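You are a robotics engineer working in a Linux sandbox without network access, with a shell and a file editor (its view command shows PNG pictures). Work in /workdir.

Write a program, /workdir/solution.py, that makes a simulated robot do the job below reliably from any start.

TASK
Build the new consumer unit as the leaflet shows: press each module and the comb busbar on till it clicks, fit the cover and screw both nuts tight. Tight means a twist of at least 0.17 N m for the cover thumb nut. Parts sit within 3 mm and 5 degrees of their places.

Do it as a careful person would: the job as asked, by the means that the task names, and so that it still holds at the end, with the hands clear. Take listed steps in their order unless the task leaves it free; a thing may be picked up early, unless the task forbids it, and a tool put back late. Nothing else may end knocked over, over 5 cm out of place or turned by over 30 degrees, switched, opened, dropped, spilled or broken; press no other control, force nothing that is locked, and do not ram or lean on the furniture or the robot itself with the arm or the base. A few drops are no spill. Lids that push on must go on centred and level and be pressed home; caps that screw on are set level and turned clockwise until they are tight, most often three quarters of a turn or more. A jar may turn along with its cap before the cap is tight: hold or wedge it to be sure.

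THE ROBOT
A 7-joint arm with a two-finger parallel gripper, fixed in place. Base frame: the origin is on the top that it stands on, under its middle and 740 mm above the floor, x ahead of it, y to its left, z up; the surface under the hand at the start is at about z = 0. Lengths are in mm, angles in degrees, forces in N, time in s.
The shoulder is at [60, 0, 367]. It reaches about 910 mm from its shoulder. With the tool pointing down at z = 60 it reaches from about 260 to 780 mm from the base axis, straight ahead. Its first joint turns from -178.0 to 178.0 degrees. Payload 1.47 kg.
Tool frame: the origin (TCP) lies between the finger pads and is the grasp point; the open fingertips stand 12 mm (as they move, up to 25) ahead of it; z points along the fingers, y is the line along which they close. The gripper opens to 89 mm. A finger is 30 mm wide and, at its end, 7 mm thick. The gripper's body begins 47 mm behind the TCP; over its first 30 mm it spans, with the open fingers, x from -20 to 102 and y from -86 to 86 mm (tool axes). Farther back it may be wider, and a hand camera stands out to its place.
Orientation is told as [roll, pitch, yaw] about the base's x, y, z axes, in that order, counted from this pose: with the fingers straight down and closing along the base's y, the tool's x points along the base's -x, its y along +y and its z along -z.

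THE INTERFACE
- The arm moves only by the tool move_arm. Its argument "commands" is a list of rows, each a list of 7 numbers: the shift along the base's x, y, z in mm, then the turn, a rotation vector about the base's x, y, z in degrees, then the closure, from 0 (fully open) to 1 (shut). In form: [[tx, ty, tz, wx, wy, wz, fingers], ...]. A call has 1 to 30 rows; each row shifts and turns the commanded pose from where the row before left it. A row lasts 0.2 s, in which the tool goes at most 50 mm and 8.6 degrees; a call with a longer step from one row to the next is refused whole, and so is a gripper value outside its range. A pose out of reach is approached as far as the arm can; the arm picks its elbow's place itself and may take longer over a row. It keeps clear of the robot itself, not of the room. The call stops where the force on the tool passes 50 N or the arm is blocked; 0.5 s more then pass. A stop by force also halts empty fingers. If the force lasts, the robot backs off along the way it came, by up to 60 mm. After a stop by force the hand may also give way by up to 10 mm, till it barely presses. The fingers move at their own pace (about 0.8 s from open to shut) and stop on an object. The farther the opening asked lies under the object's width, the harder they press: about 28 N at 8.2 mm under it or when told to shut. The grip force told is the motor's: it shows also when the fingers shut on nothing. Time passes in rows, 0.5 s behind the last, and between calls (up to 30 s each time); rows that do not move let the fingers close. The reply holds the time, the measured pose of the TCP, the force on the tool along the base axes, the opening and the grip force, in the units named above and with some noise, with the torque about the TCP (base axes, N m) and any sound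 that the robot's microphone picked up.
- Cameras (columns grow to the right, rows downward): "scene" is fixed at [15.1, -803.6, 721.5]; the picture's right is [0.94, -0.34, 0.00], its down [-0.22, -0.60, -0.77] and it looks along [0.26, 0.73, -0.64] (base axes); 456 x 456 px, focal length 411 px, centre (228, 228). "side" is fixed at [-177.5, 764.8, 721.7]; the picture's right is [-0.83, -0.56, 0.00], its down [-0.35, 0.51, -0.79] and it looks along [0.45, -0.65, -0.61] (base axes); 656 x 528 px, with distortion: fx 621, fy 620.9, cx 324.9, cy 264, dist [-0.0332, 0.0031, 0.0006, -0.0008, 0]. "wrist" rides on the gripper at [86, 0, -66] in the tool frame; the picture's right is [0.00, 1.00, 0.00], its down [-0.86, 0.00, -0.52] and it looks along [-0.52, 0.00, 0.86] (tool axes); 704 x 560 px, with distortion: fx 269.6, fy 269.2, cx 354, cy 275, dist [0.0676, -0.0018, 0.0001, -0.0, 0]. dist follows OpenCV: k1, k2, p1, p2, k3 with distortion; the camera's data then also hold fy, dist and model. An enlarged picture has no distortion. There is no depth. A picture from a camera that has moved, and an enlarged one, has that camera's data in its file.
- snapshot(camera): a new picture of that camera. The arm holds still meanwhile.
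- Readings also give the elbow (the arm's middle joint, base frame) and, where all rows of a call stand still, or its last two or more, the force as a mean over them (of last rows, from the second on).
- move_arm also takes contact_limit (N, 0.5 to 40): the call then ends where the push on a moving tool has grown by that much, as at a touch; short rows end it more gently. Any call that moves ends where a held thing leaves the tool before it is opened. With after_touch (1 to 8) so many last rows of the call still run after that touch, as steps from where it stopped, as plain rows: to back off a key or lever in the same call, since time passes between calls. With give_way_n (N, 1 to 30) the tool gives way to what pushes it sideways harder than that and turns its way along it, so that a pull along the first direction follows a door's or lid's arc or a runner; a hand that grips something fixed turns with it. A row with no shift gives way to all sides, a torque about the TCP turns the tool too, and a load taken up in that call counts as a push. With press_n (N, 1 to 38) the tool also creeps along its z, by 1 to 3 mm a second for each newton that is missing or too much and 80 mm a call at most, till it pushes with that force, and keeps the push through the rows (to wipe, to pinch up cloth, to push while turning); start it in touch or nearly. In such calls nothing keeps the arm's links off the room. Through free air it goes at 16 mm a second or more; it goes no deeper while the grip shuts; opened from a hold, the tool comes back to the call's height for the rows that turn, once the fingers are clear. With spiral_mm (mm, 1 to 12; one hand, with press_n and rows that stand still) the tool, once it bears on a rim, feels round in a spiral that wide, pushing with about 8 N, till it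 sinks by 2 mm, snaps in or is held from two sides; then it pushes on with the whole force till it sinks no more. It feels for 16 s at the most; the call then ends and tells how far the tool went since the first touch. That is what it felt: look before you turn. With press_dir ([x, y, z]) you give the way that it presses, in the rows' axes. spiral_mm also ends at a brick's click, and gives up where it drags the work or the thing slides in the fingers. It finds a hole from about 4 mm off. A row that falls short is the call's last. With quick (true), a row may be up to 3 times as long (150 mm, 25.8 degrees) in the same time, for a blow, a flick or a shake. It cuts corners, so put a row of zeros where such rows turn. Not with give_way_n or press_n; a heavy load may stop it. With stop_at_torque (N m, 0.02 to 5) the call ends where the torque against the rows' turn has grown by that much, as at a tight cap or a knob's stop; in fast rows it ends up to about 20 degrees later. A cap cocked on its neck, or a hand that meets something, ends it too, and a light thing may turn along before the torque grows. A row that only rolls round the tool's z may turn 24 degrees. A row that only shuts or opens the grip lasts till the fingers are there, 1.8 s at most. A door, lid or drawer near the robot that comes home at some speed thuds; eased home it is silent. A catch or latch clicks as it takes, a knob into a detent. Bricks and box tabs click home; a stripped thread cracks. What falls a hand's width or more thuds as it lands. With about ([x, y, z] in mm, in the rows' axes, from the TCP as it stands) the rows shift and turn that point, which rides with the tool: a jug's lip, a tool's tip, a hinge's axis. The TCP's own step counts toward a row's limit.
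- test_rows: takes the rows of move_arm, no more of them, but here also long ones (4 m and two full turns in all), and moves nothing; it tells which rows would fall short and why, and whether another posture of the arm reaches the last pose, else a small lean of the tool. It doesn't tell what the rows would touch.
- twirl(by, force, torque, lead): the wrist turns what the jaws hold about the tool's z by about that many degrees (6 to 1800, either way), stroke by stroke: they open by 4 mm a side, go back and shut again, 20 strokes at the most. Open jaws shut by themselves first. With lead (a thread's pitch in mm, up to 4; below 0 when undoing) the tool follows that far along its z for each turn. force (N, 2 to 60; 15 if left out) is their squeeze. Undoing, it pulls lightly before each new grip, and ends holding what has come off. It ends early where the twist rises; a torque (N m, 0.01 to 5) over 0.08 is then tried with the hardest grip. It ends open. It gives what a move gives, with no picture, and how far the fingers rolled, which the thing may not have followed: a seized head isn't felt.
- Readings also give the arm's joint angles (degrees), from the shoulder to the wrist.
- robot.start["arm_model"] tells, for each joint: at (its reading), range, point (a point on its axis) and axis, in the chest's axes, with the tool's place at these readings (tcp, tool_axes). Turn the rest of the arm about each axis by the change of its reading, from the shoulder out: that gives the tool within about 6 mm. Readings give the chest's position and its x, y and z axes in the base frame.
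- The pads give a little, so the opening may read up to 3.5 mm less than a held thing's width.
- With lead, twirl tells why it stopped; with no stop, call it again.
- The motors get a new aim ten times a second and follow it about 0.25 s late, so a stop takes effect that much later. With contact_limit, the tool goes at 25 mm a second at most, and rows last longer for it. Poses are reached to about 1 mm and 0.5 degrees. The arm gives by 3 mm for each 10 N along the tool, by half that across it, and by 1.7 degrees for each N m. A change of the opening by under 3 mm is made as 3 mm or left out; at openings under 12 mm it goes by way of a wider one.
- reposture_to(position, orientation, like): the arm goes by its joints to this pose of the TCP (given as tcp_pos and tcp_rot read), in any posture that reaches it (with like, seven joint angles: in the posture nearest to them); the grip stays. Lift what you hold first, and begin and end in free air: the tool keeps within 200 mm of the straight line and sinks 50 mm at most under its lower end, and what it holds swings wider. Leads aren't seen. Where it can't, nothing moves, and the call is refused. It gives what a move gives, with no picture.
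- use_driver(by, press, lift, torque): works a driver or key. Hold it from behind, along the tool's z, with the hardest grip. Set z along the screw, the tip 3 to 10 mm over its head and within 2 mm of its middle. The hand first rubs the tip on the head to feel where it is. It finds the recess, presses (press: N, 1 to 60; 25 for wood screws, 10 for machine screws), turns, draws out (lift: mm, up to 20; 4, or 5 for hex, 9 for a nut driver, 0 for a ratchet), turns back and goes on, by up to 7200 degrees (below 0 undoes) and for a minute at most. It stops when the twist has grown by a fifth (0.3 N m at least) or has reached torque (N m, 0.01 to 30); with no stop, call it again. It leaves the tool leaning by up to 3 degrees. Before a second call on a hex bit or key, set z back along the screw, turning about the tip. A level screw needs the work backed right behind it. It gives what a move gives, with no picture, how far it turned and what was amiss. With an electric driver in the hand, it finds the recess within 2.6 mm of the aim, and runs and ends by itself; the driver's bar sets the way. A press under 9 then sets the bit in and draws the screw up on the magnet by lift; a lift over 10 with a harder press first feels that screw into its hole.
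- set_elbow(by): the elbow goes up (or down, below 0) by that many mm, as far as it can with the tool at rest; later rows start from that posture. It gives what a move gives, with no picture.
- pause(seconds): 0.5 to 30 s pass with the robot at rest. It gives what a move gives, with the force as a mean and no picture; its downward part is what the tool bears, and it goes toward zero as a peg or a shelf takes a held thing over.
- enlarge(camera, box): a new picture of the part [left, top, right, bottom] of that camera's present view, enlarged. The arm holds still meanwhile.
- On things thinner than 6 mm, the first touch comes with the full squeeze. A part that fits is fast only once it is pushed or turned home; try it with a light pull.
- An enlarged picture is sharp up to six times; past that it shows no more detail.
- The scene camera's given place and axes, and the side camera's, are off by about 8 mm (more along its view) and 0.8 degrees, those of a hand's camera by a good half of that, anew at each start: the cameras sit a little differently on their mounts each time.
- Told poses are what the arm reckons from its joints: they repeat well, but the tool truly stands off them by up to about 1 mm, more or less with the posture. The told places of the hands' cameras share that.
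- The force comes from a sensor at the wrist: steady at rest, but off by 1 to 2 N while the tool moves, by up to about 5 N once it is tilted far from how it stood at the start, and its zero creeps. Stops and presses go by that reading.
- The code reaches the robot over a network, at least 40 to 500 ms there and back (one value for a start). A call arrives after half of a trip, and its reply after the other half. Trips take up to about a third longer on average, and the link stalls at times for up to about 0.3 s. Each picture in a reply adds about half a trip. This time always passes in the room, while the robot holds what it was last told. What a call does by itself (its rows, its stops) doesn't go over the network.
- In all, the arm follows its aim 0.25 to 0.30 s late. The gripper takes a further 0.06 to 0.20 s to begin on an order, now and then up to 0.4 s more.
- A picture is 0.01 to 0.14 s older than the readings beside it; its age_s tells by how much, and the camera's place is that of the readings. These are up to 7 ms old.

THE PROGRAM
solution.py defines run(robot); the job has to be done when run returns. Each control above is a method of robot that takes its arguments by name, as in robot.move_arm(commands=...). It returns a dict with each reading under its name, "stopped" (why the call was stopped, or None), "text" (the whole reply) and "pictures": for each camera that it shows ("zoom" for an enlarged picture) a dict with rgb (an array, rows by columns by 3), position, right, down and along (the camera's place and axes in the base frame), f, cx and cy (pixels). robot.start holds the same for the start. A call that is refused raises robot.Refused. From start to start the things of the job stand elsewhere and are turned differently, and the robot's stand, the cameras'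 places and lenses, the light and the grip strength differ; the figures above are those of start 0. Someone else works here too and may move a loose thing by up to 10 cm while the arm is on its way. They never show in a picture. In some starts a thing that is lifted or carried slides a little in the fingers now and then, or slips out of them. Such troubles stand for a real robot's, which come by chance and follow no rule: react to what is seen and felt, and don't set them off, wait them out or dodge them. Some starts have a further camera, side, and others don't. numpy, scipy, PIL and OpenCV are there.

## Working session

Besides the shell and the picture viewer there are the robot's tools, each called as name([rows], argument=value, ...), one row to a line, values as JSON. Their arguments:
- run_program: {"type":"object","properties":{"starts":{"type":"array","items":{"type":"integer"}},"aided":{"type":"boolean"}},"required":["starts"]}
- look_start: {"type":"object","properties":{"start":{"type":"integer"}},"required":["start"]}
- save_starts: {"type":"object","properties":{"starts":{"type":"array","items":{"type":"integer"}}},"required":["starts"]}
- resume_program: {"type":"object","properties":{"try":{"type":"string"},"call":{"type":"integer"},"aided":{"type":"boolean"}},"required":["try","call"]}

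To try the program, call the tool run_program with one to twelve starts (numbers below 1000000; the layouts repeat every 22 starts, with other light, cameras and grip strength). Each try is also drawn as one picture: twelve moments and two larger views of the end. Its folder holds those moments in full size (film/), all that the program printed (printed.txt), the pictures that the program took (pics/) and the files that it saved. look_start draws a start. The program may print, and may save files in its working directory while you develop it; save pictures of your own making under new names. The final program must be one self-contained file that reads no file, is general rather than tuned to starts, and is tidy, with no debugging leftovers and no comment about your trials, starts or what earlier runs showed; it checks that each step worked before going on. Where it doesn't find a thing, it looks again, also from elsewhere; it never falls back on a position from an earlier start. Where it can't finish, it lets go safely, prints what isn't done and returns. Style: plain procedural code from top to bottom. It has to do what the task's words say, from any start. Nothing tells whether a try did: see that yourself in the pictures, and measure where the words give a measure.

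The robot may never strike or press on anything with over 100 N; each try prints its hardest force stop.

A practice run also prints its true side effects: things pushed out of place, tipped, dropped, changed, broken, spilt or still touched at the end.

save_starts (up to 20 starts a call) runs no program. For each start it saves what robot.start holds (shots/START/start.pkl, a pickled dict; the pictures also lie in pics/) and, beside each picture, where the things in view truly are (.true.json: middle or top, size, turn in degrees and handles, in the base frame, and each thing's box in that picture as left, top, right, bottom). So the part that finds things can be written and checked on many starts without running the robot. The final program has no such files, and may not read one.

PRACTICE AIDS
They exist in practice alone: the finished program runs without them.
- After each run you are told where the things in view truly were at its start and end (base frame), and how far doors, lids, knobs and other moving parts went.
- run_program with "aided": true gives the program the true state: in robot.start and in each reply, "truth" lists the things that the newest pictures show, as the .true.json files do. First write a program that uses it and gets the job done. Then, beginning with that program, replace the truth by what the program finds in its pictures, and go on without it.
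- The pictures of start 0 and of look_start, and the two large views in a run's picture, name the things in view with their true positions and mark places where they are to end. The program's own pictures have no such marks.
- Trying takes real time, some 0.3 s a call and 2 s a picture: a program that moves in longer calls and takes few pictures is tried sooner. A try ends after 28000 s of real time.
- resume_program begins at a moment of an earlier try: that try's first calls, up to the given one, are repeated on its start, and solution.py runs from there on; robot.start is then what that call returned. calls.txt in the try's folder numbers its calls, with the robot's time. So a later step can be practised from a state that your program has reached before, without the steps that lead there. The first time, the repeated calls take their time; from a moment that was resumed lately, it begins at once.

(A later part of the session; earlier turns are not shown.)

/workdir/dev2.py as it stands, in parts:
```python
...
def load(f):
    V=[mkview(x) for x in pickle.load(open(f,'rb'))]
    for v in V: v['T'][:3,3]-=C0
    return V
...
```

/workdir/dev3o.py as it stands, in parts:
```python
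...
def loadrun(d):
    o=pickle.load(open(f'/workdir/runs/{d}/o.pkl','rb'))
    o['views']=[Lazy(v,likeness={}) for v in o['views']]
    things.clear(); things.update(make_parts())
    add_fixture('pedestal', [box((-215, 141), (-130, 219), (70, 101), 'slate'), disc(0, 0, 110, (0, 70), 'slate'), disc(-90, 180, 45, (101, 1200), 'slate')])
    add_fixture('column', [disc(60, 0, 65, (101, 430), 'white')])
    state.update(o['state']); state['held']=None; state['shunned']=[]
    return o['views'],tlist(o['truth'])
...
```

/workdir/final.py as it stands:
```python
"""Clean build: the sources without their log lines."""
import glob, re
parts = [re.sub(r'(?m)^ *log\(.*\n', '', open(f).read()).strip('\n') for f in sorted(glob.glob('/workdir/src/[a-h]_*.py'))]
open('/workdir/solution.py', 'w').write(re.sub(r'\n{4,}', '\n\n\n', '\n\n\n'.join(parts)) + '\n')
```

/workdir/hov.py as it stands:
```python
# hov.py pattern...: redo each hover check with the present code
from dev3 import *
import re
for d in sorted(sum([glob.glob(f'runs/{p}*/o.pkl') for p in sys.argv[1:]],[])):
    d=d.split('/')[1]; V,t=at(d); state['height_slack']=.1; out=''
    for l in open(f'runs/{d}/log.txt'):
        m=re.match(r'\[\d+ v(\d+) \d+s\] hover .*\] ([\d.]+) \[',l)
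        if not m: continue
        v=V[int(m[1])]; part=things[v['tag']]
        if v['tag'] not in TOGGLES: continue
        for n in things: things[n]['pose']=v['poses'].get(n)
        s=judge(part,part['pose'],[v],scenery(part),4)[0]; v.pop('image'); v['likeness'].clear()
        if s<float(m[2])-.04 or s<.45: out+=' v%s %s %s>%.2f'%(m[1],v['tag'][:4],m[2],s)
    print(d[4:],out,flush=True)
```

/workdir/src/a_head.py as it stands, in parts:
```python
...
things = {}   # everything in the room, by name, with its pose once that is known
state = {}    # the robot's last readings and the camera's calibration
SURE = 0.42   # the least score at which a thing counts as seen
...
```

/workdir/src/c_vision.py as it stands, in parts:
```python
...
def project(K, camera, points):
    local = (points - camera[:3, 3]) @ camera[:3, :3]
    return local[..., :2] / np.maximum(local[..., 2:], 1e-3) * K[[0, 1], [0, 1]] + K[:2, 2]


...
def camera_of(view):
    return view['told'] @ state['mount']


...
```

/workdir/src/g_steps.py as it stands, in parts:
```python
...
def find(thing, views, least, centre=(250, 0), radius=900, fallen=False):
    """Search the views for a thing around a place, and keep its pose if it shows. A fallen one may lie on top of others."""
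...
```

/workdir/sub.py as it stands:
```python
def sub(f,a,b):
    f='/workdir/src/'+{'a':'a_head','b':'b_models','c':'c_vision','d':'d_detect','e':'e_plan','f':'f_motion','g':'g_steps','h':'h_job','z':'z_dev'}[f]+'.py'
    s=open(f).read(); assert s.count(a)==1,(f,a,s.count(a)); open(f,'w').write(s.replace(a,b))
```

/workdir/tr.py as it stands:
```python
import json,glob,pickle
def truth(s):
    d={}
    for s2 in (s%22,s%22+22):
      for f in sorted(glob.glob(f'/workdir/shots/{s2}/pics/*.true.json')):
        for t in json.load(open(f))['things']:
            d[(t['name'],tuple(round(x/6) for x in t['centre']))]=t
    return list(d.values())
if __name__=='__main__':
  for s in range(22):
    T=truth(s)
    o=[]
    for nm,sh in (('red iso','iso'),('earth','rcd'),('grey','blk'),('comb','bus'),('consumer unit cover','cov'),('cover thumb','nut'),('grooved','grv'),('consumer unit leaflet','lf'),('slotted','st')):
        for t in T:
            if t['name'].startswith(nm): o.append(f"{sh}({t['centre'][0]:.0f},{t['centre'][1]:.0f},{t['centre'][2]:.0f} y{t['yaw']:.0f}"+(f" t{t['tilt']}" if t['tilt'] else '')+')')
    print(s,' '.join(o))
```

```bash
cd /workdir && sleep 578; tail -n +51 reg2.txt; pgrep -af reg.py | wc -l
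```

```text
156 17/0.79 0.79  le80 co78 is57 ea81 pu65 blu63 or73 ye55 gr68 bla69 blo73 bu75 le79 ri78
155 11/0.79 0.78  le72 co77 is66 ea67 pu57 blu59 or57 ye52 gr60 bla47 blo73 bu79 le70 ri66
154 14/0.77 0.77  le81 co77 is76 ea73 pu66 blu59 or70 ye64 gr61 bla79 blo68 bu73 le74 ri66
151 17/0.80 0.80  le79 co76 is64 ea75 pu71 blu61 or64 ye55 gr67 bla87 blo70 bu77 le66 ri43
150 17/0.72 0.72  le80 co69 is54 ea68 pu56!9 blu57 or57 ye52 gr54 bla56!28 blo69 bu71 le64 ri68
149 13/0.78 0.78  le85 co79 is55 ea70 pu65 blu55 or68 ye53 gr68 bla48 blo73 bu80 le76 ri70
146 3/0.76 0.76  le80 co76 is71 ea78 pu69 blu65 or73 ye57 gr69 bla64!8 blo0 bu74 le76 ri64
145 17/0.76 0.76  le77 co71 is69 ea68 pu57 blu55 or57 ye47 gr58 bla43 blo67 bu75 le74 ri69
144 14/0.77 0.77  le77 co72 is60 ea69 pu58 blu58 or67 ye57 gr54 bla60 blo0 bu72 le77 ri67
143 9/0.76 0.76  le85 co77 is58 ea54 pu59 blu58 or64 ye53 gr63 bla62 blo70 bu73 le73 ri66
141 5/0.75 0.76  le82 co76 is59 ea73 pu61 blu59 or67 ye60 gr62 bla54 blo69 bu70 le74 ri37!9
138 18/0.80 0.80  le77 co80 is64 ea73 pu70 blu68 or66 ye57 gr73 bla70 blo71 bu77 le68 ri63
137 15/0.76 0.75  le75 co78 is71 ea78 pu61 blu59 or67 ye48 gr65 bla85 blo75 bu79 le81 ri74
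136 17/0.77 0.77  le83 co77 is57 ea69 pu56 blu57 or62 ye54 gr58 bla55 blo75 bu77 le74 ri68
135 16/0.79 0.79  le76 co72 is65 ea68 pu58 blu55 or66 ye57 gr62 bla60 blo67 bu71 le78 ri63
134 15/0.77 0.77  le78 co75 is55 ea73 pu56 blu59 or65 ye58 gr57 bla65 blo73 bu70 le75 ri73
133 5/0.79 0.79  le73 co80 is70 ea67 pu65 blu59 or63 ye55 gr67 bla45 blo72 bu78 le76 ri71
132 12/0.77 0.77  le82 co78 is76 ea69 pu62 blu59 or67 ye59 gr58 bla78 blo73 bu76 le74 ri74
130 18/0.78 0.78  le85 co80 is60!8 ea71 pu66 blu59 or69 ye59 gr71 bla47 blo74 bu78 le79 ri72
131 8/0.79 0.79  le77 co77 is64 ea71 pu68 blu60 or60 ye56 gr63 bla45 blo73 bu80 le72 ri58
126 18/0.77 0.77  le77 co79 is74 ea70 pu64 blu59 or74 ye58 gr64 bla71 blo68 bu70 le77 ri47
127 17/0.77 0.77  le84 co77 is57 ea31!716 pu66 blue:NONE(0.23) or64 ye60 gr65 bla48!732 blo52!21 bu73 le73 ri59
125 13/0.76 0.76  le79 co81 is72 ea78 pu69 blu63 or67 ye63 gr65 bla46 blo72 bu76 le70 ri62
122 6/0.77 0.76  le83 co77 is66 ea71 pu60 blu61 or67 ye62 gr59 bla71 blo0 bu70 le72 ri66
118 7/0.76 0.76  le83 co77 is64 ea70 pu67 blu57 or73 ye62 gr64 bla55 blo0 bu71 le74 ri64
121 13/0.76 0.76  le83 co78 is62 ea53 pu59 blu61 or63 ye55 gr61 bla62 blo59 bu73 le65 ri65
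107 17/0.80 0.80  le82 co78 is64 ea74 pu74 blu63 or68 ye59 gr69 bla88 blo70 bu77 le67 ri51
110 12/0.78 0.78  le79 co76 is75 ea74 pu64 blu54 or70 ye60 gr61 bla78 blo68 bu71 le80 ri71
2
```

```bash
cd /workdir && cat > t127.py <<'E'
from clean import *
import tr
V,t=loadrun('023_start127'); n=next(i for i,v in enumerate(V) if v['poses']['unit'] is not None); print(n)
P,S=pickle.load(open('st/127.pkl','rb')); state.update(S); print(S['bench'],S['white'])
print([(a[:6],x['centre'],x['tilt']) for a,x in t]); print({k[:6]:T[:3,3].round() for k,T in P.items() if T is not None})
ims=[]
for i,v in enumerate(V[:n]):
    im=np.clip(v['image'],0,255).astype(np.uint8)[...,::-1].copy()
    for a,x in t:
        if a[:3] in('ear','blu','bla'):
            u=project(v['K'],camera_of(v),np.array([x['centre']],float))[0]
            if abs(u).max()<2000: cv2.circle(im,tuple(u.astype(int)),40,(255,0,255),2)
    im=cv2.resize(im,(320,255)); cv2.putText(im,str(i),(3,14),0,.5,(0,255,255),1); ims.append(im)
while len(ims)%4: ims.append(0*ims[0])
cv2.imwrite('v/a.png',np.vstack([np.hstack(ims[i:i+4]) for i in range(0,len(ims),4)]))
E
python t127.py; grep -n "find" runs/023_start127/log.txt | head -16 | cut -c1-140; tail -n +79 reg2.txt
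```

```text
8
[[  -0.   -1. -806.]
 [   1.   -0. -710.]
 [  -1.    0. -148.]
 [  -0.    1. -598.]] [169. 170. 167.]
[('cover', [490.0, 248.0, 41.0], 0), ('isolat', [44.0, 338.0, 18.0], 90), ('earth ', [450.0, -555.0, 18.0], 90), ('purple', [103.0, -319.0, 46.0], 0), ('blue b', [232.0, 102.0, 46.0], 0), ('orange', [142.0, -467.0, 46.0], 0), ('yellow', [218.0, 254.0, 46.0], 0), ('green ', [114.0, -363.0, 46.0], 0), ('blanki', [228.0, 147.0, 41.0], 0), ('busbar', [389.0, -341.0, 8.0], 28), ('nut', [249.0, -516.0, 11.0], 0), ('nut', [315.0, -633.0, 11.0], 0), ('leafle', [565.0, -190.0, 133.0], 0), ('stand', [225.0, 178.0, 11.0], 0), ('block', [320.0, -350.0, 8.0], 0), ('stand', [122.0, -393.0, 11.0], 0)]
{'unit': array([ 260., -100.,    0.]), 'leafle': array([ 470., -189.,   -0.]), 'cover': array([490., 249.,   0.]), 'isolat': array([ 39., 373.,  18.]), 'earth ': array([230.,  88.,  42.]), 'purple': array([ 102., -319.,    8.]), 'orange': array([ 143., -466.,    8.]), 'yellow': array([220., 252.,   8.]), 'green ': array([ 114., -362.,    8.]), 'blanki': array([ 461., -517.,    9.]), 'block': array([ 293., -350.,   -0.]), 'busbar': array([ 399., -342.,    0.]), 'left n': array([ 318., -632.,   -0.]), 'right ': array([ 250., -516.,   -0.]), 'pedest': array([0., 0., 0.]), 'column': array([0., 0., 0.]), 'stand ': array([ 102., -318.,    0.]), 'wall': array([ 260., -100.,    0.])}
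1:[17 v7 24s] find unit [ 261.3 -100.6   50.7] yaw -90 up [-0.  0.  1.] 0.53
2:[17 v7 24s] find leaflet [ 546.7 -191.7  136.3] yaw -90 up [-0.   0.9  0.5] 0.84
3:[17 v7 24s] find cover [492.4 248.6  44.9] yaw -33 up [0. 0. 1.] 0.76
4:[29 v13 50s] find unit [ 259.5 -102.2   53.7] yaw -90 up [ 0. -0.  1.] 0.54
6:[29 v13 50s] find leaflet [ 545.3 -189.2  132.7] yaw -90 up [-0.   0.9  0.5] 0.84
7:[29 v13 50s] find cover [489.9 248.5  41.1] yaw -32 up [-0.  0.  1.] 0.74
8:[29 v13 50s] find isolator [ 453.7 -553.4   17.9] yaw 29 up [1. 0. 0.] 0.57
9:[29 v13 50s] find earth le [ 44.8 336.2  17.7] yaw -109 up [-1. -0.  0.] 0.45
10:[29 v13 50s] find purple b [ 101.7 -318.7   45. ] yaw -75 up [-0. -0.  1.] 0.66
11:[29 v13 50s] find blue bre [233.5 100.3  45. ] yaw -84 up [-0.  0.  1.] 0.59
12:[29 v13 50s] find orange b [ 143.9 -467.5   37.6] yaw -75 up [-0.  0.  1.] 0.58
13:[29 v13 50s] find yellow b [219.5 252.2  45.1] yaw -84 up [0. 0. 1.] 0.60
14:[29 v13 50s] find green br [ 113.9 -362.3   45. ] yaw -75 up [0. 0. 1.] 0.65
15:[29 v13 50s] find blanking [229.4 144.7  40.9] yaw 96 up [-0. -0.  1.] 0.48
16:[29 v13 50s] find busbar [ 389.4 -340.4    7.6] yaw -102 up [-0.   0.5  0.9] 0.75
17:[29 v13 50s] find left nut [ 317.5 -632.2   10.1] yaw 147 up [0. 0. 1.] 0.73
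```

View /workdir/v/a.png

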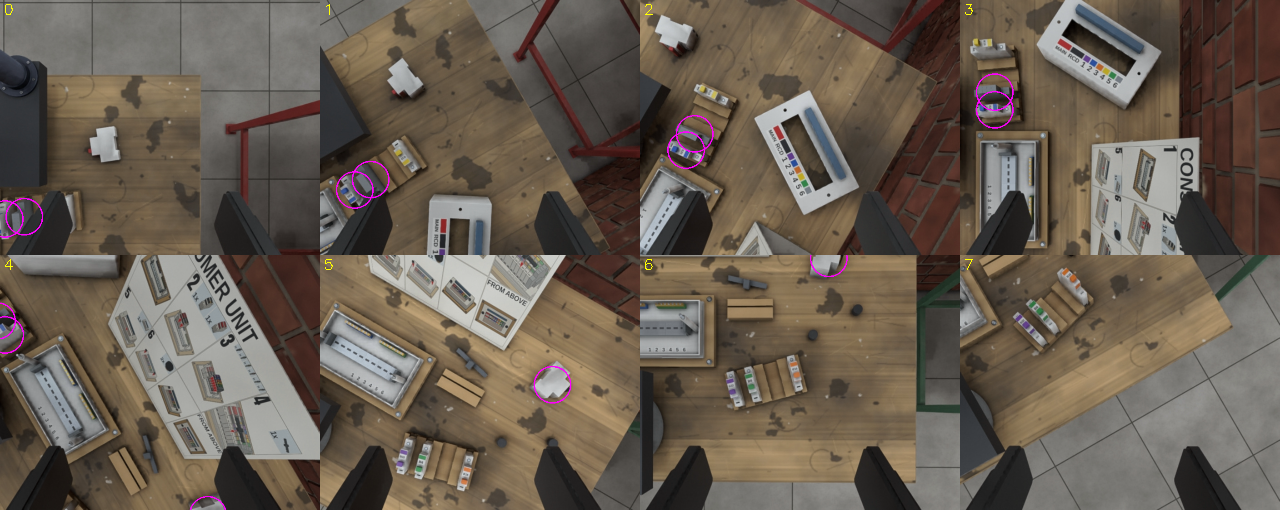

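```bash
cd /workdir && python - <<'E'
from sub import sub
sub('g','''    """Search views of the whole bench for everything that is still loose."""
    for thing in things.values():
        if 'rests' in thing and thing['name'] not in state['built'] + ['block']:
            find(thing, views, 0.7 * SURE)
''','''    """Search views of the whole bench for everything that is still loose. Sure finds come first, lest a false one hide them."""
    sought = [thing for thing in things.values() if 'rests' in thing and thing['name'] not in state['built'] + ['block']]
    for least in (SURE, 0.7 * SURE):
        sought = [thing for thing in sought if not find(thing, views, least)]
''')
E
export OMP_NUM_THREADS=1 OPENBLAS_NUM_THREADS=1; pgrep -af reg.py | wc -l; tail -n +79 reg2.txt; rm -f reg3.txt; (python reg.py 0 2 reg3.txt 127 150 141 317 &  python reg.py 1 2 reg3.txt 127 150 141 317; wait); cat reg3.txt
```

```text
2
150 17/0.72 0.72  le80 co69 is54 ea68 pu56!9 blu57 or57 ye52 gr54 bla56!28 blo69 bu71 le64 ri68
317 14/0.78 0.78  le72 co77 is63 ea73 pu60 blu59 or71 ye61 gr65 bla55 blo72 bu81 le71 ri37
127 17/0.77 0.77  le84 co77 is57 ea70 pu66 blu61 or64 ye60 gr65 bla50 blo67 bu73 le73 ri63
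141 5/0.75 0.76  le82 co76 is59 ea73 pu61 blu59 or67 ye60 gr62 bla54 blo69 bu70 le74 ri37!9
```

```bash
cd /workdir && export OMP_NUM_THREADS=1 OPENBLAS_NUM_THREADS=1; while pgrep -f "reg.py [01] 2 reg2" >/dev/null; do sleep 5; done; tail -n +79 reg2.txt; wc -l reg2.txt; timeout 280 python hov.py 034 029 2>&1 | tail -20
```

```text
102 4/0.76 0.76  le75 co77 is72 ea75 pu64 blu64 or71 ye56 gr64 bla63 blo0 bu73 le77 ri67
106 9/0.73 0.73  le77 co70 is52!9 ea65 pu61!9 blu62 or58 ye54 gr58 bla57 blo52 bu73 le66 ri63
80 reg2.txt
start177 
start178 
start182 
start187 
start189 
start190  v79 eart 0.23>0.25 v84 eart 0.26>0.17 v117 eart 0.24>0.32 v122 eart 0.28>0.25 v127 eart 0.37>0.33 v132 eart 0.20>0.21 v165 eart 0.41>0.33 v198 eart 0.16>0.14 v203 eart 0.33>0.23
start193 
start194 
start215 
start225 
start226 
start227 
start230 
start231 
start234 
start238 
```

```bash
cd /workdir && python final.py && python lint.py; wc -l solution.py; md5sum solution.py; cp solution.py old/final_038.py; rm -rf old/src_038; cp -r src old/src_038; diff old/final_036.py solution.py
```

```text
130 1612
1612 solution.py
d106f347d733ee688f1ab0b1e5243dd5  solution.py
444c444
<     """How well each pixel of a view suits a paint, from 0 to 255. Shade may darken a paint more than light brightens it."""
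---
>     """How well each pixel of a view suits a paint, from 0 to 255. Shade makes a paint darker, and a little bluer."""
454c454,456
<         off = (tone(view['image'] * np.float32(200 / state['white'])) - np.float32(wanted)) / np.float32(spread)
---
>         off = tone(view['image'] * np.float32(200 / state['white'])) - np.float32(wanted)
>         off[..., 0] -= off[..., 0].clip(0 if wooden else -0.11, 0)
>         off /= np.float32(spread)
1250,1253c1252,1255
<     """Search views of the whole bench for everything that is still loose."""
<     for thing in things.values():
<         if 'rests' in thing and thing['name'] not in state['built'] + ['block']:
<             find(thing, views, 0.7 * SURE)
---
>     """Search views of the whole bench for everything that is still loose. Sure finds come first, lest a false one hide them."""
>     sought = [thing for thing in things.values() if 'rests' in thing and thing['name'] not in state['built'] + ['block']]
>     for least in (SURE, 0.7 * SURE):
>         sought = [thing for thing in sought if not find(thing, views, least)]
1262a1265
>     from_afar = base['pose']
1263a1267
>     starts = [T @ shift(x, y) for T in (from_afar, base['pose']) for x in (0, 7, -7) for y in (0, 7, -7)]
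1265c1269
<         trials = [dict(base, pose=shift(*base['pose'][:2, 3]) @ turn(z=heading(base['pose']) + yaw)) for yaw in yaws]
---
>         trials = [dict(base, pose=shift(*T[:2, 3]) @ turn(z=heading(T) + yaw)) for T in starts for yaw in yaws]
1269,1270c1273,1275
<     state.update({'height_slack': 0.1} if edges > 0.55 else {'mount': np.eye(4)})
<     return edges > 0.55
---
>         starts = [base['pose']]
>     state.update({'height_slack': 0.1} if edges > 0.63 else {'mount': np.eye(4)})
>     return edges > 0.63
```

run_program(starts=[324,325,326,327,328,329,330,331])

```text
start 324: the program ran to its end; ended at 1457 s after 719 calls; force stops 0; side effects: none; picture: runs/038_start324/film.png
truly, at the start (base frame, mm): consumer unit cover middle [476.0, 350.0, 41.0], turned 178.0 degrees; red isolator switch middle [246.0, 415.0, 18.0], turned -63.0 degrees; earth leakage breaker middle [356.0, -486.0, 18.0], turned 5.0 degrees; purple toggle breaker middle [229.0, -257.0, 46.0], turned -106.0 degrees; blue toggle breaker middle [250.0, 159.0, 46.0], turned -90.0 degrees; orange toggle breaker middle [186.0, -404.0, 46.0], turned -106.0 degrees; yellow toggle breaker middle [250.0, 312.0, 46.0], turned -90.0 degrees; green toggle breaker middle [216.0, -300.0, 46.0], turned -106.0 degrees; grey blanking module middle [457.0, 200.0, 9.0], turned 146.0 degrees; comb busbar middle [419.0, -324.0, 8.0], turned -97.0 degrees; cover thumb nut middle [443.0, -239.0, 11.0], turned -89.0 degrees; cover thumb nut middle [556.0, -426.0, 11.0], turned 122.0 degrees; consumer unit leaflet middle [610.0, -151.0, 133.0], turned -91.0 degrees; slotted stand middle [250.0, 235.0, 11.0], turned -90.0 degrees
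truly, at the end (base frame, mm): consumer unit cover middle [311.0, -50.0, 67.0], turned -90.0 degrees; red isolator switch middle [310.0, 22.0, 67.0], turned -90.0 degrees; earth leakage breaker middle [310.0, -14.0, 67.0], turned -90.0 degrees; purple toggle breaker middle [310.0, -41.0, 67.0], turned -90.0 degrees; blue toggle breaker middle [310.0, -59.0, 67.0], turned -90.0 degrees; orange toggle breaker middle [310.0, -77.0, 67.0], turned -90.0 degrees; yellow toggle breaker middle [310.0, -95.0, 67.0], turned -90.0 degrees; green toggle breaker middle [310.0, -113.0, 67.0], turned -90.0 degrees; grey blanking module middle [310.0, -131.0, 62.0], turned -90.0 degrees; comb busbar middle [270.0, -68.0, 79.0], turned -90.0 degrees; cover thumb nut middle [310.0, -163.0, 104.0], turned -102.0 degrees; cover thumb nut middle [310.0, 63.0, 104.0], turned 109.0 degrees; grooved block middle [370.0, -300.0, 8.0], turned -90.0 degrees; consumer unit leaflet middle [610.0, -151.0, 133.0], turned -91.0 degrees; slotted stand middle [207.0, -330.0, 11.0], turned -106.0 degrees
blanking module: it didn't click
The consumer unit is built.

start 325: the program ran to its end; ended at 1412 s after 680 calls; force stops 0; side effects: none; picture: runs/038_start325/film.png
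truly, at the start (base frame, mm): consumer unit cover middle [490.0, 248.0, 41.0], turned -33.0 degrees; red isolator switch middle [44.0, 338.0, 18.0], turned 177.0 degrees; earth leakage breaker middle [450.0, -555.0, 18.0], turned 156.0 degrees; purple toggle breaker middle [103.0, -319.0, 46.0], turned -75.0 degrees; blue toggle breaker middle [232.0, 102.0, 46.0], turned -85.0 degrees; orange toggle breaker middle [142.0, -467.0, 46.0], turned -75.0 degrees; yellow toggle breaker middle [218.0, 254.0, 46.0], turned -85.0 degrees; green toggle breaker middle [114.0, -363.0, 46.0], turned -75.0 degrees; grey blanking module middle [228.0, 147.0, 41.0], turned -85.0 degrees; comb busbar middle [389.0, -341.0, 8.0], turned -103.0 degrees; cover thumb nut middle [249.0, -516.0, 11.0], turned -150.0 degrees; cover thumb nut middle [315.0, -633.0, 11.0], turned 63.0 degrees; consumer unit leaflet middle [565.0, -190.0, 133.0], turned -91.0 degrees; grooved block middle [320.0, -350.0, 8.0], turned -90.0 degrees
truly, at the end (base frame, mm): consumer unit cover middle [260.0, -100.0, 67.0], turned -90.0 degrees; red isolator switch middle [260.0, -28.0, 67.0], turned -90.0 degrees; earth leakage breaker middle [260.0, -64.0, 67.0], turned -90.0 degrees; purple toggle breaker middle [260.0, -91.0, 67.0], turned -90.0 degrees; blue toggle breaker middle [260.0, -109.0, 67.0], turned -89.0 degrees; orange toggle breaker middle [260.0, -127.0, 67.0], turned -90.0 degrees; yellow toggle breaker middle [260.0, -145.0, 67.0], turned -90.0 degrees; green toggle breaker middle [260.0, -163.0, 67.0], turned -90.0 degrees; grey blanking module middle [260.0, -181.0, 62.0], turned -90.0 degrees; comb busbar middle [220.0, -118.0, 79.0], turned -90.0 degrees; cover thumb nut middle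 [260.0, -213.0, 104.0], turned -163.0 degrees; cover thumb nut middle [260.0, 13.0, 104.0], turned 154.0 degrees; grooved block middle [320.0, -350.0, 8.0], turned -90.0 degrees; consumer unit leaflet middle [565.0, -190.0, 133.0], turned -91.0 degrees; slotted stand middle [122.0, -393.0, 11.0], turned -75.0 degrees
The consumer unit is built.

start 326: the program ran to its end; ended at 1384 s after 621 calls; force stops 0; side effects: none; picture: runs/038_start326/film.png
truly, at the start (base frame, mm): consumer unit cover middle [806.0, 121.0, 41.0], turned -33.0 degrees; red isolator switch middle [558.0, 325.0, 46.0], turned -157.0 degrees; earth leakage breaker middle [192.0, -281.0, 18.0], turned 33.0 degrees; purple toggle breaker middle [312.0, -41.0, 46.0], turned -135.0 degrees; blue toggle breaker middle [467.0, 286.0, 46.0], turned -157.0 degrees; orange toggle breaker middle [204.0, -150.0, 46.0], turned -135.0 degrees; yellow toggle breaker middle [608.0, 346.0, 46.0], turned -157.0 degrees; green toggle breaker middle [280.0, -73.0, 46.0], turned -135.0 degrees; grey blanking module middle [703.0, 439.0, 9.0], turned -136.0 degrees; comb busbar middle [324.0, -373.0, 8.0], turned -22.0 degrees; cover thumb nut middle [455.0, -153.0, 11.0], turned -51.0 degrees; cover thumb nut middle [181.0, -26.0, 11.0], turned -29.0 degrees; grooved block middle [368.0, -156.0, 8.0], turned -135.0 degrees; consumer unit leaflet middle [636.0, -199.0, 133.0], turned -132.0 degrees; slotted stand middle [258.0, -96.0, 11.0], turned -135.0 degrees
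truly, at the end (base frame, mm): consumer unit cover middle [502.0, 63.0, 67.0], turned -135.0 degrees; red isolator switch middle [553.0, 114.0, 67.0], turned -135.0 degrees; earth leakage breaker middle [528.0, 89.0, 67.0], turned -135.0 degrees; purple toggle breaker middle [508.0, 70.0, 67.0], turned -135.0 degrees; blue toggle breaker middle [496.0, 57.0, 67.0], turned -135.0 degrees; orange toggle breaker middle [483.0, 44.0, 67.0], turned -135.0 degrees; yellow toggle breaker middle [470.0, 32.0, 67.0], turned -135.0 degrees; green toggle breaker middle [458.0, 19.0, 67.0], turned -135.0 degrees; grey blanking module middle [445.0, 6.0, 62.0], turned -135.0 degrees; comb busbar middle [461.0, 79.0, 79.0], turned -135.0 degrees; cover thumb nut middle [422.0, -16.0, 104.0], turned -109.0 degrees; cover thumb nut middle [582.0, 143.0, 104.0], turned -15.0 degrees; grooved block middle [368.0, -156.0, 8.0], turned -135.0 degrees; consumer unit leaflet middle [636.0, -199.0, 133.0], turned -132.0 degrees; slotted stand middle [258.0, -96.0, 11.0], turned -135.0 degrees; slotted stand middle [538.0, 316.0, 11.0], turned -157.0 degrees
purple breaker: it has moved in the fingers
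green breaker: it slipped out of the fingers
left nut: it slipped out of the fingers
The consumer unit is built.

start 327: the program ran to its end; ended at 1386 s after 647 calls; force stops 0; side effects: none; picture: runs/038_start327/film.png
truly, at the start (base frame, mm): consumer unit cover middle [548.0, 182.0, 41.0], turned 76.0 degrees; red isolator switch middle [239.0, 103.0, 46.0], turned -88.0 degrees; earth leakage breaker middle [254.0, -666.0, 18.0], turned -75.0 degrees; purple toggle breaker middle [124.0, -362.0, 46.0], turned -72.0 degrees; blue toggle breaker middle [242.0, 4.0, 46.0], turned -88.0 degrees; orange toggle breaker middle [171.0, -507.0, 46.0], turned -72.0 degrees; yellow toggle breaker middle [238.0, 157.0, 46.0], turned -88.0 degrees; green toggle breaker middle [138.0, -405.0, 46.0], turned -72.0 degrees; grey blanking module middle [360.0, 160.0, 9.0], turned -60.0 degrees; comb busbar middle [438.0, -325.0, 8.0], turned 88.0 degrees; cover thumb nut middle [420.0, -596.0, 11.0], turned -11.0 degrees; cover thumb nut middle [376.0, -676.0, 11.0], turned -150.0 degrees; slotted stand middle [147.0, -435.0, 11.0], turned -72.0 degrees; grooved block middle [370.0, -450.0, 8.0], turned -90.0 degrees; consumer unit leaflet middle [578.0, -373.0, 133.0], turned -96.0 degrees
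truly, at the end (base frame, mm): consumer unit cover middle [311.0, -199.0, 67.0], turned -90.0 degrees; red isolator switch middle [310.0, -128.0, 67.0], turned -90.0 degrees; earth leakage breaker middle [310.0, -164.0, 67.0], turned -90.0 degrees; purple toggle breaker middle [310.0, -191.0, 67.0], turned -90.0 degrees; blue toggle breaker middle [310.0, -209.0, 67.0], turned -90.0 degrees; orange toggle breaker middle [310.0, -227.0, 67.0], turned -90.0 degrees; yellow toggle breaker middle [310.0, -245.0, 67.0], turned -90.0 degrees; green toggle breaker middle [310.0, -263.0, 67.0], turned -90.0 degrees; grey blanking module middle [310.0, -281.0, 62.0], turned -90.0 degrees; comb busbar middle [270.0, -218.0, 79.0], turned -90.0 degrees; cover thumb nut middle [310.0, -87.0, 104.0], turned -49.0 degrees; cover thumb nut middle [310.0, -313.0, 104.0], turned 169.0 degrees; grooved block middle [370.0, -450.0, 8.0], turned -90.0 degrees; consumer unit leaflet middle [578.0, -373.0, 133.0], turned -96.0 degrees; slotted stand middle [147.0, -435.0, 11.0], turned -72.0 degrees
The consumer unit is built.

start 328: the program ran to its end; ended at 1286 s after 610 calls; force stops 0; side effects: none; picture: runs/038_start328/film.png
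truly, at the start (base frame, mm): consumer unit cover middle [489.0, 157.0, 41.0], turned 146.0 degrees; red isolator switch middle [225.0, 238.0, 46.0], turned -94.0 degrees; earth leakage breaker middle [430.0, -458.0, 18.0], turned 85.0 degrees; purple toggle breaker middle [251.0, -351.0, 46.0], turned -104.0 degrees; blue toggle breaker middle [218.0, 139.0, 46.0], turned -94.0 degrees; orange toggle breaker middle [213.0, -499.0, 46.0], turned -104.0 degrees; yellow toggle breaker middle [229.0, 292.0, 46.0], turned -94.0 degrees; green toggle breaker middle [240.0, -394.0, 46.0], turned -104.0 degrees; grey blanking module middle [221.0, 184.0, 41.0], turned -94.0 degrees; comb busbar middle [428.0, -186.0, 8.0], turned -73.0 degrees; cover thumb nut middle [348.0, -568.0, 11.0], turned -79.0 degrees; cover thumb nut middle [419.0, -603.0, 11.0], turned -15.0 degrees; grooved block middle [370.0, -350.0, 8.0], turned -90.0 degrees; consumer unit leaflet middle [597.0, -252.0, 133.0], turned -88.0 degrees; slotted stand middle [232.0, -425.0, 11.0], turned -104.0 degrees
truly, at the end (base frame, mm): consumer unit cover middle [310.0, -100.0, 67.0], turned -90.0 degrees; red isolator switch middle [310.0, -28.0, 67.0], turned -90.0 degrees; earth leakage breaker middle [310.0, -64.0, 67.0], turned -90.0 degrees; purple toggle breaker middle [310.0, -91.0, 67.0], turned -90.0 degrees; blue toggle breaker middle [310.0, -109.0, 67.0], turned -90.0 degrees; orange toggle breaker middle [310.0, -127.0, 67.0], turned -91.0 degrees; yellow toggle breaker middle [310.0, -145.0, 67.0], turned -90.0 degrees; green toggle breaker middle [310.0, -163.0, 67.0], turned -90.0 degrees; grey blanking module middle [310.0, -181.0, 62.0], turned -90.0 degrees; comb busbar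 middle [270.0, -118.0, 79.0], turned -90.0 degrees; cover thumb nut middle [310.0, 13.0, 104.0], turned -113.0 degrees; cover thumb nut middle [310.0, -213.0, 104.0], turned -81.0 degrees; grooved block middle [370.0, -350.0, 8.0], turned -90.0 degrees; consumer unit leaflet middle [597.0, -252.0, 133.0], turned -88.0 degrees; slotted stand middle [232.0, -425.0, 11.0], turned -104.0 degrees
earth leakage breaker: it has moved in the fingers
blue breaker: it has moved in the fingers
The consumer unit is built.

start 329: the program ran to its end; ended at 1452 s after 639 calls; force stops 0; side effects: none; picture: runs/038_start329/film.png
truly, at the start (base frame, mm): consumer unit cover middle [545.0, 95.0, 41.0], turned -8.0 degrees; red isolator switch middle [315.0, 330.0, 18.0], turned 147.0 degrees; earth leakage breaker middle [392.0, -671.0, 18.0], turned 10.0 degrees; purple toggle breaker middle [144.0, -375.0, 46.0], turned -72.0 degrees; blue toggle breaker middle [239.0, 48.0, 46.0], turned -92.0 degrees; orange toggle breaker middle [191.0, -521.0, 46.0], turned -72.0 degrees; yellow toggle breaker middle [244.0, 201.0, 46.0], turned -92.0 degrees; green toggle breaker middle [158.0, -418.0, 46.0], turned -72.0 degrees; grey blanking module middle [241.0, 93.0, 41.0], turned -92.0 degrees; comb busbar middle [307.0, -450.0, 8.0], turned 106.0 degrees; cover thumb nut middle [440.0, -376.0, 11.0], turned -128.0 degrees; cover thumb nut middle [448.0, -519.0, 11.0], turned -13.0 degrees; grooved block middle [370.0, -400.0, 8.0], turned -90.0 degrees; consumer unit leaflet middle [601.0, -301.0, 133.0], turned -83.0 degrees; slotted stand middle [167.0, -448.0, 11.0], turned -72.0 degrees
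truly, at the end (base frame, mm): consumer unit cover middle [310.0, -150.0, 67.0], turned -90.0 degrees; red isolator switch middle [310.0, -78.0, 67.0], turned -90.0 degrees; earth leakage breaker middle [310.0, -114.0, 67.0], turned -90.0 degrees; purple toggle breaker middle [310.0, -141.0, 67.0], turned -90.0 degrees; blue toggle breaker middle [310.0, -159.0, 67.0], turned -90.0 degrees; orange toggle breaker middle [310.0, -177.0, 67.0], turned -90.0 degrees; yellow toggle breaker middle [310.0, -195.0, 67.0], turned -90.0 degrees; green toggle breaker middle [310.0, -213.0, 67.0], turned -90.0 degrees; grey blanking module middle [310.0, -231.0, 62.0], turned -90.0 degrees; comb busbar middle [270.0, -168.0, 79.0], turned -90.0 degrees; cover thumb nut middle [310.0, -37.0, 104.0], turned -94.0 degrees; cover thumb nut middle [310.0, -263.0, 104.0], turned -89.0 degrees; grooved block middle [370.0, -400.0, 8.0], turned -90.0 degrees; consumer unit leaflet middle [601.0, -301.0, 133.0], turned -83.0 degrees; slotted stand middle [167.0, -448.0, 11.0], turned -72.0 degrees
The consumer unit is built.

start 330: the program ran to its end; ended at 1443 s after 622 calls; force stops 0; side effects: none; picture: runs/038_start330/film.png
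truly, at the start (base frame, mm): consumer unit cover middle [438.0, 400.0, 41.0], turned -131.0 degrees; red isolator switch middle [402.0, 190.0, 18.0], turned -21.0 degrees; earth leakage breaker middle [250.0, -319.0, 46.0], turned -92.0 degrees; purple toggle breaker middle [254.0, -220.0, 46.0], turned -92.0 degrees; blue toggle breaker middle [206.0, 234.0, 46.0], turned -71.0 degrees; orange toggle breaker middle [249.0, -373.0, 46.0], turned -92.0 degrees; yellow toggle breaker middle [157.0, 379.0, 46.0], turned -71.0 degrees; green toggle breaker middle [252.0, -265.0, 46.0], turned -92.0 degrees; grey blanking module middle [436.0, 5.0, 33.0], turned 175.0 degrees; comb busbar middle [501.0, -359.0, 8.0], turned -179.0 degrees; cover thumb nut middle [278.0, -487.0, 11.0], turned -137.0 degrees; cover thumb nut middle [154.0, -150.0, 11.0], turned 132.0 degrees; slotted stand middle [181.0, 306.0, 11.0], turned -71.0 degrees
truly, at the end (base frame, mm): consumer unit cover middle [310.0, 0.0, 67.0], turned -90.0 degrees; red isolator switch middle [310.0, 72.0, 67.0], turned -90.0 degrees; earth leakage breaker middle [310.0, 36.0, 67.0], turned -90.0 degrees; purple toggle breaker middle [310.0, 9.0, 67.0], turned -91.0 degrees; blue toggle breaker middle [310.0, -9.0, 67.0], turned -90.0 degrees; orange toggle breaker middle [310.0, -27.0, 67.0], turned -90.0 degrees; yellow toggle breaker middle [310.0, -45.0, 67.0], turned -90.0 degrees; green toggle breaker middle [310.0, -63.0, 67.0], turned -90.0 degrees; grey blanking module middle [310.0, -81.0, 62.0], turned -90.0 degrees; comb busbar middle [270.0, -18.0, 79.0], turned -90.0 degrees; cover thumb nut middle [310.0, -113.0, 104.0], turned -157.0 degrees; cover thumb nut middle [310.0, 113.0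, 104.0], turned -49.0 degrees; consumer unit leaflet middle [582.0, -90.0, 133.0], turned -91.0 degrees; grooved block middle [370.0, -250.0, 8.0], turned -90.0 degrees; slotted stand middle [251.0, -296.0, 11.0], turned -92.0 degrees
The consumer unit is built.

start 331: the program ran to its end; ended at 1403 s after 636 calls; force stops 0; side effects: none; picture: runs/038_start331/film.png
truly, at the start (base frame, mm): consumer unit cover middle [428.0, 164.0, 41.0], turned -80.0 degrees; red isolator switch middle [203.0, 321.0, 18.0], turned 22.0 degrees; earth leakage breaker middle [159.0, -507.0, 18.0], turned -100.0 degrees; purple toggle breaker middle [246.0, -363.0, 46.0], turned -88.0 degrees; blue toggle breaker middle [250.0, 50.0, 46.0], turned -90.0 degrees; orange toggle breaker middle [250.0, -516.0, 46.0], turned -88.0 degrees; yellow toggle breaker middle [249.0, 203.0, 46.0], turned -90.0 degrees; green toggle breaker middle [247.0, -408.0, 46.0], turned -88.0 degrees; grey blanking module middle [250.0, 95.0, 41.0], turned -90.0 degrees; comb busbar middle [448.0, -362.0, 8.0], turned 79.0 degrees; cover thumb nut middle [395.0, -588.0, 11.0], turned 16.0 degrees; cover thumb nut middle [412.0, -518.0, 11.0], turned -122.0 degrees; slotted stand middle [248.0, -439.0, 11.0], turned -88.0 degrees; grooved block middle [370.0, -400.0, 8.0], turned -90.0 degrees; consumer unit leaflet middle [602.0, -231.0, 133.0], turned -91.0 degrees
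truly, at the end (base frame, mm): consumer unit cover middle [310.0, -150.0, 67.0], turned -90.0 degrees; red isolator switch middle [310.0, -78.0, 67.0], turned -90.0 degrees; earth leakage breaker middle [310.0, -114.0, 67.0], turned -90.0 degrees; purple toggle breaker middle [310.0, -141.0, 67.0], turned -90.0 degrees; blue toggle breaker middle [310.0, -159.0, 67.0], turned -90.0 degrees; orange toggle breaker middle [310.0, -177.0, 67.0], turned -90.0 degrees; yellow toggle breaker middle [310.0, -195.0, 67.0], turned -90.0 degrees; green toggle breaker middle [310.0, -213.0, 67.0], turned -90.0 degrees; grey blanking module middle [310.0, -231.0, 62.0], turned -90.0 degrees; comb busbar middle [270.0, -168.0, 79.0], turned -90.0 degrees; cover thumb nut middle [310.0, -263.0, 104.0], turned 9.0 degrees; cover thumb nut middle [310.0, -37.0, 104.0], turned -161.0 degrees; grooved block middle [370.0, -400.0, 8.0], turned -90.0 degrees; consumer unit leaflet middle [602.0, -231.0, 133.0], turned -91.0 degrees; slotted stand middle [248.0, -439.0, 11.0], turned -88.0 degrees
The consumer unit is built.
```

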